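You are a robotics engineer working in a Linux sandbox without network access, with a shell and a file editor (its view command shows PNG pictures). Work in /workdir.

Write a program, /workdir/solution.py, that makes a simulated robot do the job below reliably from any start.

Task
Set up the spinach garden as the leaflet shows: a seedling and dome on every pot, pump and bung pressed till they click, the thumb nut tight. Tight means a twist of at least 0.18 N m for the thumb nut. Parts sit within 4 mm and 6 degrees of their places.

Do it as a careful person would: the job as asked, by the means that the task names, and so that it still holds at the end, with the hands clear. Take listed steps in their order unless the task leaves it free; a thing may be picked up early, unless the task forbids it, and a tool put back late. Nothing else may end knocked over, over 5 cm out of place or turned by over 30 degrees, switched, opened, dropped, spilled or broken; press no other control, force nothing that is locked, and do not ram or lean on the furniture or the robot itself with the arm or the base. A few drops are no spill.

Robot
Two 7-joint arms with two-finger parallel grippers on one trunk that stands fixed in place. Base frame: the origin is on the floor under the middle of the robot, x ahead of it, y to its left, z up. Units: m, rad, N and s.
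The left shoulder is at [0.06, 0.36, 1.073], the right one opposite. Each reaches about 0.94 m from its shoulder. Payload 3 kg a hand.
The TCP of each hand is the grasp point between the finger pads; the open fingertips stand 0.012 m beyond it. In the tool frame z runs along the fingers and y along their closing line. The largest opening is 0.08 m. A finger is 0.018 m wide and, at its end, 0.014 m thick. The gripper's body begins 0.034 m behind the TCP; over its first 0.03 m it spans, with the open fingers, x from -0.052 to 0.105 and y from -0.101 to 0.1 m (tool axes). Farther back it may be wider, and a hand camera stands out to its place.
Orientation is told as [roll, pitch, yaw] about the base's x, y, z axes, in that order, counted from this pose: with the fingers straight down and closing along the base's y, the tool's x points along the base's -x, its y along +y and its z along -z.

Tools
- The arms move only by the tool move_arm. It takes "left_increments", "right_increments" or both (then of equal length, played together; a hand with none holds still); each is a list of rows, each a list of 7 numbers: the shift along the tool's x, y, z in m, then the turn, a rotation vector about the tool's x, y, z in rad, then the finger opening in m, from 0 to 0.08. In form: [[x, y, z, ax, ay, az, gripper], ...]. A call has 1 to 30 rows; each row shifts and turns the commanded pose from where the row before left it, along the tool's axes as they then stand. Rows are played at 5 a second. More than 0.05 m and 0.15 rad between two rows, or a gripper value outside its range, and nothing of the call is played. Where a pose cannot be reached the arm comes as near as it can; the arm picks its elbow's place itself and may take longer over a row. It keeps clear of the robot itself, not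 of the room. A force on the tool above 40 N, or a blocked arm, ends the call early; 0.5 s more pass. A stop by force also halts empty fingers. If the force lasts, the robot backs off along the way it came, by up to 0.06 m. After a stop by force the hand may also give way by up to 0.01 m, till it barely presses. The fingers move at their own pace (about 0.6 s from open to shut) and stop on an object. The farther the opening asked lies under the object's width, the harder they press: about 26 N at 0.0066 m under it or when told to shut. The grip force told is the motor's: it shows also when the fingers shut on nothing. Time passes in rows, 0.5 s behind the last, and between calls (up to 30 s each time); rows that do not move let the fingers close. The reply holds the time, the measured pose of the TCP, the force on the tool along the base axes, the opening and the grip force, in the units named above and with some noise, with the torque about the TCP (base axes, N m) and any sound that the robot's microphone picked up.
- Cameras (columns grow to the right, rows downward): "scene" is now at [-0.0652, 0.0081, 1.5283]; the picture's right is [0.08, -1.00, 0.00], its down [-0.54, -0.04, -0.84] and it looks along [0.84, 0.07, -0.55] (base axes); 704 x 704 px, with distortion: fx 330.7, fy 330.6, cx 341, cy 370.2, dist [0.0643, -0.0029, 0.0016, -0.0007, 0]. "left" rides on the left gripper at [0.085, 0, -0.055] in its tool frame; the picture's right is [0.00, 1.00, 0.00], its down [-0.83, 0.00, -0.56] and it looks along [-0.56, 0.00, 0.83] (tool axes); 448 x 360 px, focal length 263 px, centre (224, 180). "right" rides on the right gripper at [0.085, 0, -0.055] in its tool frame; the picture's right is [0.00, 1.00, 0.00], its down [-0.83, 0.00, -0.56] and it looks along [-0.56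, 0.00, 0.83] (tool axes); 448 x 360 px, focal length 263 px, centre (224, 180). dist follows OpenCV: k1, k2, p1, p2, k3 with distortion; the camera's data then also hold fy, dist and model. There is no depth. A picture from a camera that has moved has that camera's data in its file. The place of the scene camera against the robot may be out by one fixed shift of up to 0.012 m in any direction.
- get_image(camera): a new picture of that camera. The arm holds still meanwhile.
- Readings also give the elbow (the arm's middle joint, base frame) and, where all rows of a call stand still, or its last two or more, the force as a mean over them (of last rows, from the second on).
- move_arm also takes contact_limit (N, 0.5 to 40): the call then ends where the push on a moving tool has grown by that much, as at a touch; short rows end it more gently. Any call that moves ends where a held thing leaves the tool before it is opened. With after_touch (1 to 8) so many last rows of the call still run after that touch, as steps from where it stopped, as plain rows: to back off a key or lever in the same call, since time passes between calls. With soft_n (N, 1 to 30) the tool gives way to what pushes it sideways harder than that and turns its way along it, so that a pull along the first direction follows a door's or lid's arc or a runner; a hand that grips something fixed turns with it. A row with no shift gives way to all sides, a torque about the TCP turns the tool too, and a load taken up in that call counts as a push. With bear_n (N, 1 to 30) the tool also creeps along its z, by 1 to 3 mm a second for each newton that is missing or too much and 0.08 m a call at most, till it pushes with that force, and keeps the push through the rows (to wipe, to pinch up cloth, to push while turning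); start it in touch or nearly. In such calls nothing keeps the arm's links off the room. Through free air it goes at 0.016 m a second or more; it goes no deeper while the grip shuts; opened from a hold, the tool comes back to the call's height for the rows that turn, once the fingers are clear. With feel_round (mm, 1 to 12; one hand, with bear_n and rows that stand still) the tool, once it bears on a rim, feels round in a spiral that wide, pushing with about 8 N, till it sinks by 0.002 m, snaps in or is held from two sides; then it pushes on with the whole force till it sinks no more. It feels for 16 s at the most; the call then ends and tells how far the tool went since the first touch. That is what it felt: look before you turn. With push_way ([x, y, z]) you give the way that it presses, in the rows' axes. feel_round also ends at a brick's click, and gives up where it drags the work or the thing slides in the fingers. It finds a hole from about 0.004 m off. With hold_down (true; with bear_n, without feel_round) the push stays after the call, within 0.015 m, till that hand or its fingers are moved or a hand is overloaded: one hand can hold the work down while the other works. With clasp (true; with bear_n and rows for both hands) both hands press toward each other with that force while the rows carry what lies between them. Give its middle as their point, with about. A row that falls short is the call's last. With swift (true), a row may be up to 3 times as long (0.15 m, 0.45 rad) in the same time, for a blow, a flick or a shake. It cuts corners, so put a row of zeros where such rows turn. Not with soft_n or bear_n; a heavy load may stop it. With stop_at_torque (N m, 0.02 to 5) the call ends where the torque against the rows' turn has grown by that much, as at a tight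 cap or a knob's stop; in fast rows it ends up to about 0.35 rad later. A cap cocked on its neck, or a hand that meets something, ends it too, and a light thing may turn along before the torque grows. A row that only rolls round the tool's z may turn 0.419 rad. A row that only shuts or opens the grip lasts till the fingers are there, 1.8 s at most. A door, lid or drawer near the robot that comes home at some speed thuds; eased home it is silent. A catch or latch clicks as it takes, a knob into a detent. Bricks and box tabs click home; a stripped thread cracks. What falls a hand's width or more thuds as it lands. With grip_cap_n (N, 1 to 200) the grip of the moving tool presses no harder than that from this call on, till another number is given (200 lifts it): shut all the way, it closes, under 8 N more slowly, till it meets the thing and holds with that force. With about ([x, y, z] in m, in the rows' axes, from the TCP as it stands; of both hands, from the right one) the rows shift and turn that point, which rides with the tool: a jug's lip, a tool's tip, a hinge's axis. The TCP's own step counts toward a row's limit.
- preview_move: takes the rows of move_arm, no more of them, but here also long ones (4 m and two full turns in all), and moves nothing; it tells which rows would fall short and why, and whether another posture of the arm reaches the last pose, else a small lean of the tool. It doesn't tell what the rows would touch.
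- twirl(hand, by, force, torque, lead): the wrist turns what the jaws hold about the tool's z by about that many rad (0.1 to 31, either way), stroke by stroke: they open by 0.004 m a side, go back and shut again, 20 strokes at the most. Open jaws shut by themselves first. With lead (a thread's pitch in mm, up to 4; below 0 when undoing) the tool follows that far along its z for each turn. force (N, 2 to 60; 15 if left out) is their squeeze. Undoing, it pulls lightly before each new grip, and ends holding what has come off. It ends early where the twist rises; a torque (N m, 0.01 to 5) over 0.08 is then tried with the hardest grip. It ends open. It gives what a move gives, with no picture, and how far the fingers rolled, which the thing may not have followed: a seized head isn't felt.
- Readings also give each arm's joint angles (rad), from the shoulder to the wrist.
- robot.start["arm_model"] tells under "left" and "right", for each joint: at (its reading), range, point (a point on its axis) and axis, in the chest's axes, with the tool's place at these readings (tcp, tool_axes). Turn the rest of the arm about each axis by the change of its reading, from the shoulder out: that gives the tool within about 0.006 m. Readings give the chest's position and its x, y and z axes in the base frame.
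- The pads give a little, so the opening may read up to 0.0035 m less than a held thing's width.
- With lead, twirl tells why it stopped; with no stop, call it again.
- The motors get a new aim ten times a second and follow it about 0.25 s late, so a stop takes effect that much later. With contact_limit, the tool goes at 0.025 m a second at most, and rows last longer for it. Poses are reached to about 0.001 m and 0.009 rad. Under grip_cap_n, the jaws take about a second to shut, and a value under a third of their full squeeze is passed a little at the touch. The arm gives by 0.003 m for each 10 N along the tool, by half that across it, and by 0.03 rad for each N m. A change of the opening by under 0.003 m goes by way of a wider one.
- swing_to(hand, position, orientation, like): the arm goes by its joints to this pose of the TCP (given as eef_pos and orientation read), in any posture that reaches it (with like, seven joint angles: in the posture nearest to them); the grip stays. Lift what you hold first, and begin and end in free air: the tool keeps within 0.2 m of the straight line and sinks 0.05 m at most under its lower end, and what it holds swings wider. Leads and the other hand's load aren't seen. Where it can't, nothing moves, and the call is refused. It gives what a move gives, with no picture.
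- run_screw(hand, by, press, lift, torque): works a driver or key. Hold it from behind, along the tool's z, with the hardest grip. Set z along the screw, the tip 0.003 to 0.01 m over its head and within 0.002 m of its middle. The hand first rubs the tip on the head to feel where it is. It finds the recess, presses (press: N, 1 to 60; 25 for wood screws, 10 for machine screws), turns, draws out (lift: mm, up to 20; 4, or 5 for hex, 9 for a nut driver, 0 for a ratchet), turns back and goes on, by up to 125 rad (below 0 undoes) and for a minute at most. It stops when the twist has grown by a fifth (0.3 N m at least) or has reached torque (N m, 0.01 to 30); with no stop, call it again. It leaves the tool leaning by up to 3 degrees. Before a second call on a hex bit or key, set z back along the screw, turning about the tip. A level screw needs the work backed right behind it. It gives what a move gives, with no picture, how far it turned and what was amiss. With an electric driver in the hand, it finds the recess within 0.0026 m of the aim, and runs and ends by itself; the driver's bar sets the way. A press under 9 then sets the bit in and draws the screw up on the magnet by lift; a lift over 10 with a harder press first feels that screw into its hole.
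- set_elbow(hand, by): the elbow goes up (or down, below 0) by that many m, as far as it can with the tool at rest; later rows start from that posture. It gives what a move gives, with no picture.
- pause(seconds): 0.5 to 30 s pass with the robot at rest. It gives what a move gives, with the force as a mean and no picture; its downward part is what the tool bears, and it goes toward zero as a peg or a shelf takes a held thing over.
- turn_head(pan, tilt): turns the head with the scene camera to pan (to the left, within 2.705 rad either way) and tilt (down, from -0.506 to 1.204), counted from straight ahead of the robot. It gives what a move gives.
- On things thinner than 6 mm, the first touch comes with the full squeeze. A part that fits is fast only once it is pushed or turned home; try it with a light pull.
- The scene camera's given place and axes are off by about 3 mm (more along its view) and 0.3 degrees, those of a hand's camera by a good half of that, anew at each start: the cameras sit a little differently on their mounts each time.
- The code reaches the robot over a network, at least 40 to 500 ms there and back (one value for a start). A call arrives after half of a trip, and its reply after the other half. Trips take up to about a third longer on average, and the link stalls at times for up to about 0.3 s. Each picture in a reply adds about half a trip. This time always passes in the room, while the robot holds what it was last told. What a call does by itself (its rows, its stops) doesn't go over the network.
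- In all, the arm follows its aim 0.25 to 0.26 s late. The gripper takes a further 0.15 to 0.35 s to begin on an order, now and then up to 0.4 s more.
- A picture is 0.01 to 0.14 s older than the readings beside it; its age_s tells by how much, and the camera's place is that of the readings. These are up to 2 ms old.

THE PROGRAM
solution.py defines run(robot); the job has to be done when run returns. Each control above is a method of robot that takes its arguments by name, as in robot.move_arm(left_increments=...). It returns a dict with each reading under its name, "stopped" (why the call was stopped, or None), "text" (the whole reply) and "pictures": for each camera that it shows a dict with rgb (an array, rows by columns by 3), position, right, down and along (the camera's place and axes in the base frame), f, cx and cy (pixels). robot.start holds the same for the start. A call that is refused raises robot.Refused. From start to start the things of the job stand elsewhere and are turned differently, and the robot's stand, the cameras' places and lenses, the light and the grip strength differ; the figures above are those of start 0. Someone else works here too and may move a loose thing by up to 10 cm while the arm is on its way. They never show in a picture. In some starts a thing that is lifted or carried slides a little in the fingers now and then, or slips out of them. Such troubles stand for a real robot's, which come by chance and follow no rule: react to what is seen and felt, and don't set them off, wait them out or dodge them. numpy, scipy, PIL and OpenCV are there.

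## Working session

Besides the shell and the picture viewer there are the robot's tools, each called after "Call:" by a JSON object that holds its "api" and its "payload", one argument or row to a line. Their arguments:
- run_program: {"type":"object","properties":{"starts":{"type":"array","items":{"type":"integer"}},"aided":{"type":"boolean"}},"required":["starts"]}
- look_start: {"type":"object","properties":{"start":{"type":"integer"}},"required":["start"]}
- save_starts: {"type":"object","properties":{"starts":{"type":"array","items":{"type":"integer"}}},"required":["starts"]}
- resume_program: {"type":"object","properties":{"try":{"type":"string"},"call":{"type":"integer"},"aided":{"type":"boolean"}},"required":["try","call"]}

Start 0 reads:
time: 0.0
left_eef_pos: [0.5038, 0.1887, 1.076]
left_orientation: [0.0, 0.0, 0.0]
left_wrist_force: [-0.9, -0.3, 0.3]
left_moment: [0.02, 0.01, 0.01]
left_gripper_width: 0.08
left_gripper_force: 0.1
left_joint angles: [0.239, -0.22, 0.122, 2.3, 0.03, 1.059, 0.344]
left_elbow: [0.068, 0.3472, 1.3988]
right_eef_pos: [0.5106, -0.2661, 1.0433]
right_orientation: [0.0, 0.0, 0.0]
right_wrist_force: [0.1, 0.5, -0.6]
right_moment: [0.0, 0.03, -0.03]
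right_gripper_width: 0.0801
right_gripper_force: 0.1
right_joint angles: [0.099, -0.229, 0.103, 2.398, 0.028, 0.97, 0.183]
right_elbow: [0.067, -0.352, 1.4013]
chest position: [-0.0002, 0.0, 1.0732]
chest axes: [[1.0, -0.0004, 0.0], [0.0004, 1.0, 0.0], [0.0, 0.0, 1.0]]
head pan, tilt: [0.082, 0.578]
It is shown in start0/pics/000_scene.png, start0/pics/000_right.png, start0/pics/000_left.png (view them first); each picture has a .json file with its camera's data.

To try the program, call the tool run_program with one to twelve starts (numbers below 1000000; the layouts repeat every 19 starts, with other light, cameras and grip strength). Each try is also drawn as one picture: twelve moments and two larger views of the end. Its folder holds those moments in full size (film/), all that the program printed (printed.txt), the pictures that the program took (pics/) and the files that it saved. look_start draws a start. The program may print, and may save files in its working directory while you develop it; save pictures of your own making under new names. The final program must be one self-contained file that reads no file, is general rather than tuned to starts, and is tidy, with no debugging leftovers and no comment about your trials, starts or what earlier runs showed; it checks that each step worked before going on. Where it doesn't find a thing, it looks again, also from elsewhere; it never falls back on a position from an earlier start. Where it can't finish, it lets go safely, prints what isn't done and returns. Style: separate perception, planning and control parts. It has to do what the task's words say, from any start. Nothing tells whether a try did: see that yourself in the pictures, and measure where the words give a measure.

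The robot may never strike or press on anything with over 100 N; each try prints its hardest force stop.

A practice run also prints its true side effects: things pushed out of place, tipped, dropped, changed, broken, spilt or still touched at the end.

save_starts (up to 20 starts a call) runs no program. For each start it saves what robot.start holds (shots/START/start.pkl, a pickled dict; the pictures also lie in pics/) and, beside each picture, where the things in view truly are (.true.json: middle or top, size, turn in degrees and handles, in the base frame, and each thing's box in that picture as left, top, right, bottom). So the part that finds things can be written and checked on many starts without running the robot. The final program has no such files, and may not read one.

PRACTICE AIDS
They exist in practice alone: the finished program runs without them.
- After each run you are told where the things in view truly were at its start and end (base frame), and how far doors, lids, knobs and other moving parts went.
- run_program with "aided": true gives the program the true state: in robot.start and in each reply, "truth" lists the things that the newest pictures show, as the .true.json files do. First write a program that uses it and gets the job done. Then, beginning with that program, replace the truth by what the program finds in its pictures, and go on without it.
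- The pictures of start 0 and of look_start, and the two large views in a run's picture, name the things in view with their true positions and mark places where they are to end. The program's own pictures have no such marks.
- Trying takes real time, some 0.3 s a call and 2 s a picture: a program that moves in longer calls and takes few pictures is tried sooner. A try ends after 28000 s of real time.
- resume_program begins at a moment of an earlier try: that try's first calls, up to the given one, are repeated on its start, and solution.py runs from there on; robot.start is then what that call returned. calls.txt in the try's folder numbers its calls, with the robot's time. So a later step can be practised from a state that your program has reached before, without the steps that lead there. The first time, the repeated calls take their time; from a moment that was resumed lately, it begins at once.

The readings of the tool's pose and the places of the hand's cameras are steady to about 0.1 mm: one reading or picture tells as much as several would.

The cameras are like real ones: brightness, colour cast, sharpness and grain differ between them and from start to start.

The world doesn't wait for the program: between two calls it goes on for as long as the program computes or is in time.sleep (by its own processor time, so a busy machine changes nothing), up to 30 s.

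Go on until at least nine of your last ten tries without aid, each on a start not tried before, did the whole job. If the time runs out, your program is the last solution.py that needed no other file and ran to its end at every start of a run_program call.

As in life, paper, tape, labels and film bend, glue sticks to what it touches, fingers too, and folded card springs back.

```bash
cd /workdir; ls -laR . | head -50; cat start0/pics/*.json; nproc; python3 --version
```

```text
.:
total 16
drwxr-xr-x  4 agent agent 4096 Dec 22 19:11 .
drwxr-xr-x 22 root  root  4096 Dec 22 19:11 ..
drwxr-xr-x  2 agent agent 4096 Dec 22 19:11 pics
drwxr-xr-x  3 agent agent 4096 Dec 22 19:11 start0

./pics:
total 8
drwxr-xr-x 2 agent agent 4096 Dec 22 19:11 .
drwxr-xr-x 4 agent agent 4096 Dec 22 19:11 ..

./start0:
total 12
drwxr-xr-x 3 agent agent 4096 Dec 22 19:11 .
drwxr-xr-x 4 agent agent 4096 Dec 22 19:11 ..
drwxr-xr-x 2 agent agent 4096 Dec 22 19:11 pics

./start0/pics:
total 1016
drwxr-xr-x 2 agent agent   4096 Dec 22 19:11 .
drwxr-xr-x 3 agent agent   4096 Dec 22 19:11 ..
-rw-r--r-- 1 agent agent    194 Jan  1  1970 000_left.json
-rw-r--r-- 1 agent agent 212428 Jan  1  1970 000_left.png
-rw-r--r-- 1 agent agent    196 Jan  1  1970 000_right.json
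-rw-r--r-- 1 agent agent 222621 Jan  1  1970 000_right.png
-rw-r--r-- 1 agent agent    278 Jan  1  1970 000_scene.json
-rw-r--r-- 1 agent agent 580610 Jan  1  1970 000_scene.png
{"position": [0.4189, 0.1889, 1.1318], "right": [0.0019, 1.0, -0.0], "down": [0.8278, -0.0016, 0.5611], "along": [0.5611, -0.0012, -0.8278], "f": 263.1, "cx": 224.0, "cy": 180.0, "age_s": 0.036}{"position": [0.4256, -0.266, 1.099], "right": [0.0017, 1.0, -0.0003], "down": [0.8275, -0.0012, 0.5614], "along": [0.5614, -0.0012, -0.8275], "f": 263.1, "cx": 224.0, "cy": 180.0, "age_s": 0.036}{"position": [-0.0652, 0.0081, 1.5283], "right": [0.0809, -0.9967, 0.0], "down": [-0.5436, -0.0441, -0.8382], "along": [0.8354, 0.0678, -0.5454], "f": 330.7, "cx": 341.0, "cy": 370.2, "fy": 330.6, "dist": [0.0643, -0.0029, 0.0016, -0.0007, 0], "model": "radial", "age_s": 0.031}2
Python 3.13.15
```

View /workdir/start0/pics/000_scene.png

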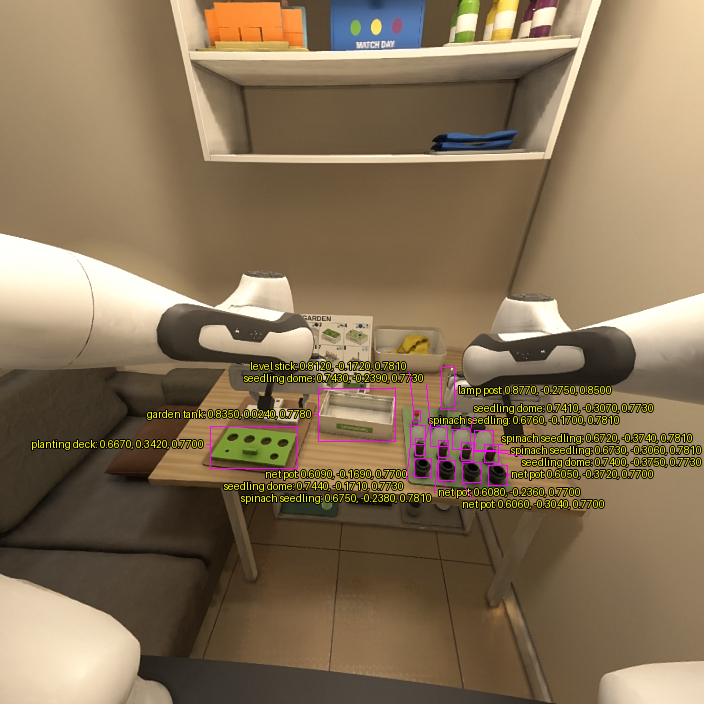

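View /workdir/start0/pics/000_right.png

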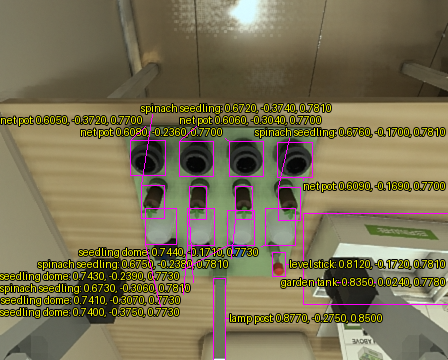

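View /workdir/start0/pics/000_left.png

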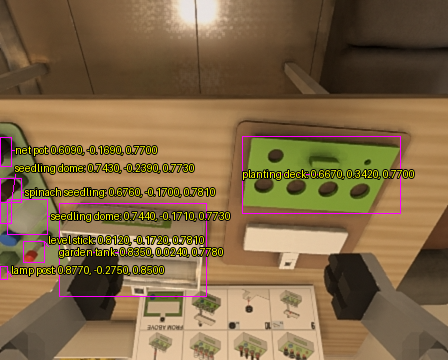

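Call:
{"api": "save_starts", "payload": {
  "starts": [0,1,2,3,4,5,6,7,8,9,10,11,12,13,14,15,16,17,18]
}}

```text
shots/0: start.pkl, pics/000_scene.true.json, pics/000_right.true.json, pics/000_left.true.json
shots/1: start.pkl, pics/000_scene.true.json, pics/000_right.true.json, pics/000_left.true.json
shots/2: start.pkl, pics/000_scene.true.json, pics/000_right.true.json, pics/000_left.true.json
shots/3: start.pkl, pics/000_scene.true.json, pics/000_right.true.json, pics/000_left.true.json
shots/4: start.pkl, pics/000_scene.true.json, pics/000_right.true.json, pics/000_left.true.json
shots/5: start.pkl, pics/000_scene.true.json, pics/000_right.true.json, pics/000_left.true.json
shots/6: start.pkl, pics/000_scene.true.json, pics/000_right.true.json, pics/000_left.true.json
shots/7: start.pkl, pics/000_scene.true.json, pics/000_right.true.json, pics/000_left.true.json
shots/8: start.pkl, pics/000_scene.true.json, pics/000_right.true.json, pics/000_left.true.json
shots/9: start.pkl, pics/000_scene.true.json, pics/000_right.true.json, pics/000_left.true.json
shots/10: start.pkl, pics/000_scene.true.json, pics/000_right.true.json, pics/000_left.true.json
shots/11: start.pkl, pics/000_scene.true.json, pics/000_right.true.json, pics/000_left.true.json
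shots/12: start.pkl, pics/000_scene.true.json, pics/000_right.true.json, pics/000_left.true.json
shots/13: start.pkl, pics/000_scene.true.json, pics/000_right.true.json, pics/000_left.true.json
shots/14: start.pkl, pics/000_scene.true.json, pics/000_right.true.json, pics/000_left.true.json
shots/15: start.pkl, pics/000_scene.true.json, pics/000_right.true.json, pics/000_left.true.json
shots/16: start.pkl, pics/000_scene.true.json, pics/000_right.true.json, pics/000_left.true.json
shots/17: start.pkl, pics/000_scene.true.json, pics/000_right.true.json, pics/000_left.true.json
shots/18: start.pkl, pics/000_scene.true.json, pics/000_right.true.json, pics/000_left.true.json
```

```bash
cd /workdir; ls -R shots/0; cat shots/0/pics/000_scene.true.json; echo; cat shots/0/pics/000_right.true.json; echo; cat shots/0/pics/000_left.true.json; python3 -c "
import pickle
d=pickle.load(open('shots/0/start.pkl','rb'))
for k,v in d.items():
    if k=='pictures':
        for c,p in v.items(): print(c,{a:(b.shape if hasattr(b,'shape') and b.size>10 else b) for a,b in p.items()})
    else: print(k,repr(v))
"
```

```text
shots/0:
pics
start.pkl

shots/0/pics:
000_left.json
000_left.png
000_left.true.json
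000_right.json
000_right.png
000_right.true.json
000_scene.json
000_scene.png
000_scene.true.json
{"time_s": 0.0, "things": [{"name": "garden tank", "centre": [0.835, 0.024, 0.778], "size": [0.242, 0.174, 0.076], "yaw": -96.0, "tilt": 0, "foot_top_z": [0.74, 0.816], "box": [318, 388, 395, 441]}, {"name": "planting deck", "centre": [0.667, 0.342, 0.77], "size": [0.232, 0.134, 0.028], "yaw": -95.0, "tilt": 0, "foot_top_z": [0.756, 0.784], "box": [210, 426, 297, 468]}, {"name": "net pot", "centre": [0.609, -0.169, 0.77], "size": [0.047, 0.047, 0.045], "yaw": -91.0, "tilt": 0, "foot_top_z": [0.748, 0.793], "box": [414, 458, 431, 477]}, {"name": "spinach seedling", "centre": [0.676, -0.17, 0.781], "size": [0.024, 0.024, 0.066], "yaw": -91.0, "tilt": 0, "foot_top_z": [0.748, 0.814], "box": [415, 438, 425, 455]}, {"name": "seedling dome", "centre": [0.744, -0.171, 0.773], "size": [0.044, 0.044, 0.05], "yaw": -91.0, "tilt": 0, "foot_top_z": [0.748, 0.798], "box": [410, 425, 425, 444]}, {"name": "net pot", "centre": [0.608, -0.236, 0.77], "size": [0.047, 0.047, 0.045], "yaw": -91.0, "tilt": 0, "foot_top_z": [0.748, 0.793], "box": [438, 460, 455, 480]}, {"name": "spinach seedling", "centre": [0.675, -0.238, 0.781], "size": [0.024, 0.024, 0.066], "yaw": -91.0, "tilt": 0, "foot_top_z": [0.748, 0.814], "box": [438, 440, 448, 457]}, {"name": "seedling dome", "centre": [0.743, -0.239, 0.773], "size": [0.044, 0.044, 0.05], "yaw": -91.0, "tilt": 0, "foot_top_z": [0.748, 0.798], "box": [430, 427, 447, 446]}, {"name": "net pot", "centre": [0.606, -0.304, 0.77], "size": [0.047, 0.047, 0.045], "yaw": -91.0, "tilt": 0, "foot_top_z": [0.748, 0.793], "box": [462, 462, 481, 482]}, {"name": "spinach seedling", "centre": [0.673, -0.306, 0.781], "size": [0.024, 0.024, 0.066], "yaw": -91.0, "tilt":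 0, "foot_top_z": [0.748, 0.814], "box": [461, 442, 473, 460]}, {"name": "seedling dome", "centre": [0.741, -0.307, 0.773], "size": [0.044, 0.044, 0.05], "yaw": -91.0, "tilt": 0, "foot_top_z": [0.748, 0.798], "box": [452, 429, 470, 449]}, {"name": "net pot", "centre": [0.605, -0.372, 0.77], "size": [0.047, 0.047, 0.045], "yaw": -91.0, "tilt": 0, "foot_top_z": [0.748, 0.793], "box": [488, 465, 507, 485]}, {"name": "spinach seedling", "centre": [0.672, -0.374, 0.781], "size": [0.024, 0.024, 0.066], "yaw": -91.0, "tilt": 0, "foot_top_z": [0.748, 0.814], "box": [484, 444, 498, 462]}, {"name": "seedling dome", "centre": [0.74, -0.375, 0.773], "size": [0.044, 0.044, 0.05], "yaw": -91.0, "tilt": 0, "foot_top_z": [0.748, 0.798], "box": [474, 430, 493, 451]}, {"name": "level stick", "centre": [0.812, -0.172, 0.781], "size": [0.019, 0.019, 0.066], "yaw": -91.0, "tilt": 0, "foot_top_z": [0.748, 0.814], "box": [413, 410, 420, 421]}, {"name": "lamp post", "centre": [0.877, -0.275, 0.85], "size": [0.018, 0.018, 0.205], "yaw": -91.0, "tilt": 0, "foot_top_z": [0.748, 0.952], "box": [441, 367, 454, 409]}]}
{"time_s": 0.0, "things": [{"name": "garden tank", "centre": [0.835, 0.024, 0.778], "size": [0.242, 0.174, 0.076], "yaw": -96.0, "tilt": 0, "foot_top_z": [0.74, 0.816], "box": [303, 213, 448, 304]}, {"name": "planting deck", "centre": [0.667, 0.342, 0.77], "size": [0.232, 0.134, 0.028], "yaw": -95.0, "tilt": 0, "foot_top_z": [0.756, 0.784]}, {"name": "net pot", "centre": [0.609, -0.169, 0.77], "size": [0.047, 0.047, 0.045], "yaw": -91.0, "tilt": 0, "foot_top_z": [0.748, 0.793], "box": [277, 142, 312, 177]}, {"name": "spinach seedling", "centre": [0.676, -0.17, 0.781], "size": [0.024, 0.024, 0.066], "yaw": -91.0, "tilt": 0, "foot_top_z": [0.748, 0.814], "box": [278, 187, 300, 220]}, {"name":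 "seedling dome", "centre": [0.744, -0.171, 0.773], "size": [0.044, 0.044, 0.05], "yaw": -91.0, "tilt": 0, "foot_top_z": [0.748, 0.798], "box": [265, 208, 295, 245]}, {"name": "net pot", "centre": [0.608, -0.236, 0.77], "size": [0.047, 0.047, 0.045], "yaw": -91.0, "tilt": 0, "foot_top_z": [0.748, 0.793], "box": [229, 141, 263, 176]}, {"name": "spinach seedling", "centre": [0.675, -0.238, 0.781], "size": [0.024, 0.024, 0.066], "yaw": -91.0, "tilt": 0, "foot_top_z": [0.748, 0.814], "box": [235, 186, 252, 219]}, {"name": "seedling dome", "centre": [0.743, -0.239, 0.773], "size": [0.044, 0.044, 0.05], "yaw": -91.0, "tilt": 0, "foot_top_z": [0.748, 0.798], "box": [227, 210, 254, 245]}, {"name": "net pot", "centre": [0.606, -0.304, 0.77], "size": [0.047, 0.047, 0.045], "yaw": -91.0, "tilt": 0, "foot_top_z": [0.748, 0.793], "box": [179, 141, 213, 176]}, {"name": "spinach seedling", "centre": [0.673, -0.306, 0.781], "size": [0.024, 0.024, 0.066], "yaw": -91.0, "tilt": 0, "foot_top_z": [0.748, 0.814], "box": [189, 186, 206, 219]}, {"name": "seedling dome", "centre": [0.741, -0.307, 0.773], "size": [0.044, 0.044, 0.05], "yaw": -91.0, "tilt": 0, "foot_top_z": [0.748, 0.798], "box": [187, 208, 214, 245]}, {"name": "net pot", "centre": [0.605, -0.372, 0.77], "size": [0.047, 0.047, 0.045], "yaw": -91.0, "tilt": 0, "foot_top_z": [0.748, 0.793], "box": [130, 140, 165, 175]}, {"name": "spinach seedling", "centre": [0.672, -0.374, 0.781], "size": [0.024, 0.024, 0.066], "yaw": -91.0, "tilt": 0, "foot_top_z": [0.748, 0.814], "box": [141, 185, 164, 218]}, {"name": "seedling dome", "centre": [0.74, -0.375, 0.773], "size": [0.044, 0.044, 0.05], "yaw": -91.0, "tilt": 0, "foot_top_z": [0.748, 0.798], "box": [145, 208, 176, 244]}, {"name": "level stick", "centre": [0.812, -0.172, 0.781], "size":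 [0.019, 0.019, 0.066], "yaw": -91.0, "tilt": 0, "foot_top_z": [0.748, 0.814], "box": [272, 252, 285, 276]}, {"name": "lamp post", "centre": [0.877, -0.275, 0.85], "size": [0.018, 0.018, 0.205], "yaw": -91.0, "tilt": 0, "foot_top_z": [0.748, 0.952], "box": [213, 278, 225, 360]}]}
{"time_s": 0.0, "things": [{"name": "garden tank", "centre": [0.835, 0.024, 0.778], "size": [0.242, 0.174, 0.076], "yaw": -96.0, "tilt": 0, "foot_top_z": [0.74, 0.816], "box": [59, 203, 206, 296]}, {"name": "planting deck", "centre": [0.667, 0.342, 0.77], "size": [0.232, 0.134, 0.028], "yaw": -95.0, "tilt": 0, "foot_top_z": [0.756, 0.784], "box": [242, 136, 400, 213]}, {"name": "net pot", "centre": [0.609, -0.169, 0.77], "size": [0.047, 0.047, 0.045], "yaw": -91.0, "tilt": 0, "foot_top_z": [0.748, 0.793], "box": [0, 137, 11, 166]}, {"name": "spinach seedling", "centre": [0.676, -0.17, 0.781], "size": [0.024, 0.024, 0.066], "yaw": -91.0, "tilt": 0, "foot_top_z": [0.748, 0.814], "box": [0, 178, 21, 202]}, {"name": "seedling dome", "centre": [0.744, -0.171, 0.773], "size": [0.044, 0.044, 0.05], "yaw": -91.0, "tilt": 0, "foot_top_z": [0.748, 0.798], "box": [7, 199, 47, 234]}, {"name": "net pot", "centre": [0.608, -0.236, 0.77], "size": [0.047, 0.047, 0.045], "yaw": -91.0, "tilt": 0, "foot_top_z": [0.748, 0.793]}, {"name": "spinach seedling", "centre": [0.675, -0.238, 0.781], "size": [0.024, 0.024, 0.066], "yaw": -91.0, "tilt": 0, "foot_top_z": [0.748, 0.814]}, {"name": "seedling dome", "centre": [0.743, -0.239, 0.773], "size": [0.044, 0.044, 0.05], "yaw": -91.0, "tilt": 0, "foot_top_z": [0.748, 0.798], "box": [0, 202, 11, 223]}, {"name": "net pot", "centre": [0.606, -0.304, 0.77], "size": [0.047, 0.047, 0.045], "yaw": -91.0, "tilt": 0, "foot_top_z": [0.748, 0.793]}, {"name": "spinach seedling", "centre":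 [0.673, -0.306, 0.781], "size": [0.024, 0.024, 0.066], "yaw": -91.0, "tilt": 0, "foot_top_z": [0.748, 0.814]}, {"name": "seedling dome", "centre": [0.741, -0.307, 0.773], "size": [0.044, 0.044, 0.05], "yaw": -91.0, "tilt": 0, "foot_top_z": [0.748, 0.798]}, {"name": "net pot", "centre": [0.605, -0.372, 0.77], "size": [0.047, 0.047, 0.045], "yaw": -91.0, "tilt": 0, "foot_top_z": [0.748, 0.793]}, {"name": "spinach seedling", "centre": [0.672, -0.374, 0.781], "size": [0.024, 0.024, 0.066], "yaw": -91.0, "tilt": 0, "foot_top_z": [0.748, 0.814]}, {"name": "seedling dome", "centre": [0.74, -0.375, 0.773], "size": [0.044, 0.044, 0.05], "yaw": -91.0, "tilt": 0, "foot_top_z": [0.748, 0.798]}, {"name": "level stick", "centre": [0.812, -0.172, 0.781], "size": [0.019, 0.019, 0.066], "yaw": -91.0, "tilt": 0, "foot_top_z": [0.748, 0.814], "box": [23, 241, 44, 262]}, {"name": "lamp post", "centre": [0.877, -0.275, 0.85], "size": [0.018, 0.018, 0.205], "yaw": -91.0, "tilt": 0, "foot_top_z": [0.748, 0.952], "box": [0, 266, 7, 279]}]}stopped None
text 'time: 0.0\nleft_eef_pos: [0.5038, 0.1887, 1.076]\nleft_orientation: [0.0, 0.0, 0.0]\nleft_wrist_force: [-0.9, -0.3, 0.3]\nleft_moment: [0.02, 0.01, 0.01]\nleft_gripper_width: 0.08\nleft_gripper_force: 0.1\nleft_joint angles: [0.239, -0.22, 0.122, 2.3, 0.03, 1.059, 0.344]\nleft_elbow: [0.068, 0.3472, 1.3988]\nright_eef_pos: [0.5106, -0.2661, 1.0433]\nright_orientation: [0.0, 0.0, 0.0]\nright_wrist_force: [0.1, 0.5, -0.6]\nright_moment: [0.0, 0.03, -0.03]\nright_gripper_width: 0.0801\nright_gripper_force: 0.1\nright_joint angles: [0.099, -0.229, 0.103, 2.398, 0.028, 0.97, 0.183]\nright_elbow: [0.067, -0.352, 1.4013]\nchest position: [-0.0002, 0.0, 1.0732]\nchest axes: [[1.0, -0.0004, 0.0], [0.0004, 1.0, 0.0], [0.0, 0.0, 1.0]]\nhead pan, tilt: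 [0.082, 0.578]'
time 0.0
left_eef_pos [0.5038, 0.1887, 1.076]
left_orientation [0.0, 0.0, 0.0]
left_wrist_force [-0.9, -0.3, 0.3]
left_moment [0.02, 0.01, 0.01]
left_gripper_width 0.08
left_gripper_force 0.1
left_joint angles [0.239, -0.22, 0.122, 2.3, 0.03, 1.059, 0.344]
left_elbow [0.068, 0.3472, 1.3988]
right_eef_pos [0.5106, -0.2661, 1.0433]
right_orientation [0.0, 0.0, 0.0]
right_wrist_force [0.1, 0.5, -0.6]
right_moment [0.0, 0.03, -0.03]
right_gripper_width 0.0801
right_gripper_force 0.1
right_joint angles [0.099, -0.229, 0.103, 2.398, 0.028, 0.97, 0.183]
right_elbow [0.067, -0.352, 1.4013]
chest position [-0.0002, 0.0, 1.0732]
chest axes [[1.0, -0.0004, 0.0], [0.0004, 1.0, 0.0], [0.0, 0.0, 1.0]]
head pan, tilt [0.082, 0.578]
scene {'position': array([-0.0652,  0.0081,  1.5283]), 'right': array([ 0.0809, -0.9967,  0.    ]), 'down': array([-0.5436, -0.0441, -0.8382]), 'along': array([ 0.8354,  0.0678, -0.5454]), 'f': 330.7, 'cx': 341.0, 'cy': 370.2, 'fy': 330.6, 'dist': array([ 0.0643, -0.0029,  0.0016, -0.0007,  0.    ]), 'model': 'radial', 'age_s': 0.031, 'rgb': (704, 704, 3)}
right {'position': array([ 0.4256, -0.266 ,  1.099 ]), 'right': array([ 1.7e-03,  1.0e+00, -3.0e-04]), 'down': array([ 0.8275, -0.0012,  0.5614]), 'along': array([ 0.5614, -0.0012, -0.8275]), 'f': 263.1, 'cx': 224.0, 'cy': 180.0, 'age_s': 0.036, 'rgb': (360, 448, 3)}
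left {'position': array([0.4189, 0.1889, 1.1318]), 'right': array([ 0.0019,  1.    , -0.    ]), 'down': array([ 0.8278, -0.0016,  0.5611]), 'along': array([ 0.5611, -0.0012, -0.8278]), 'f': 263.1, 'cx': 224.0, 'cy': 180.0, 'age_s': 0.036, 'rgb': (360, 448, 3)}
arm_model {'left': {'at': [0.23911, -0.21921, 0.12287, 2.30069, 0.03054, 1.05872, 0.34383], 'range': [[-2.86234, 2.86234], [-1.72788, 1.72788], [-2.86234, 2.86234], [0.10472, 3.03687], [-2.86234, 2.86234], [-0.57596, 3.12414], [-3.64774, 2.07694]], 'point': [[0.06, 0.36, 0.0], [0.06, 0.36, 0.0], [-0.0067, 0.3763, 0.3084], [0.0685, 0.3475, 0.3262], [0.4208, 0.2186, 0.2099], [0.4208, 0.2186, 0.2099], [0.5036, 0.1889, 0.1029]], 'axis': [[0.0, 0.0, -1.0], [0.2369, 0.9715, 0.0], [0.2112, -0.0515, -0.9761], [0.3513, 0.9359, 0.0266], [-0.8206, 0.2941, 0.4901], [0.3374, 0.9414, 0.0], [0.0001, -0.0001, 1.0]], 'slides': [False, False, False, False, False, False, False], 'tcp': [0.5036, 0.1889, 0.0029], 'tool_axes': [[-1.0, 0.0004, 0.0001], [0.0004, 1.0, 0.0001], [-0.0001, 0.0001, -1.0]]}, 'right': {'at': [0.09861, -0.22846, 0.10367, 2.39896, 0.02827, 0.97005, 0.18413], 'range': [[-2.86234, 2.86234], [-1.72788, 1.72788], [-2.86234, 2.86234], [0.10472, 3.03687], [-2.86234, 2.86234], [-0.57596, 3.12414], [-3.64774, 2.07694]], 'point': [[0.06, -0.36, 0.0], [0.06, -0.36, 0.0], [-0.0112, -0.367, 0.3078], [0.0675, -0.3507, 0.3264], [0.4243, -0.282, 0.1773], [0.4243, -0.282, 0.1773], [0.5109, -0.266, 0.0703]], 'axis': [[0.0, 0.0, 1.0], [-0.0985, 0.9951, 0.0], [-0.2253, -0.0223, 0.974], [-0.1983, 0.9799, -0.0234], [0.8111, 0.1506, -0.5652], [-0.1826, 0.9832, -0.0001], [0.0, -0.0001, -1.0]], 'slides': [False, False, False, False, False, False, False], 'tcp': [0.5109, -0.266, -0.0297], 'tool_axes': [[-1.0, 0.0004, 0.0], [0.0004, 1.0, -0.0001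], [0.0, -0.0001, -1.0]]}}
```

```bash
cd /workdir; mkdir -p tmp; cat > crop.py <<'E'
import sys
from PIL import Image
p=sys.argv[1]; im=Image.open(p).convert('RGB')
if len(sys.argv)>4:
    b=list(map(int,sys.argv[3:7])); im=im.crop(b); s=float(sys.argv[7])
else: s=float(sys.argv[3])
im=im.resize((int(im.width*s),int(im.height*s)),Image.BICUBIC); im.save(sys.argv[2])
E
python3 crop.py shots/0/pics/000_scene.png tmp/a.png 180 290 560 510 3.5
python3 - <<'E'
from PIL import Image
ims=[]
W=Image.new('RGB',(380*4,260*5))
for i in range(19):
    im=Image.open(f'shots/{i}/pics/000_scene.png').convert('RGB')
    print(i,im.size)
    s=im.width/704
    im=im.resize((704,704)).crop((160,280,540,540))
    W.paste(im,((i%4)*380,(i//4)*260))
W.save('tmp/b.png')
E
```

```text
0 (704, 704)
1 (704, 704)
2 (704, 704)
3 (704, 704)
4 (704, 704)
5 (704, 704)
6 (704, 704)
7 (704, 704)
8 (704, 704)
9 (704, 704)
10 (704, 704)
11 (704, 704)
12 (704, 704)
13 (704, 704)
14 (704, 704)
15 (704, 704)
16 (704, 704)
17 (704, 704)
18 (704, 704)
```

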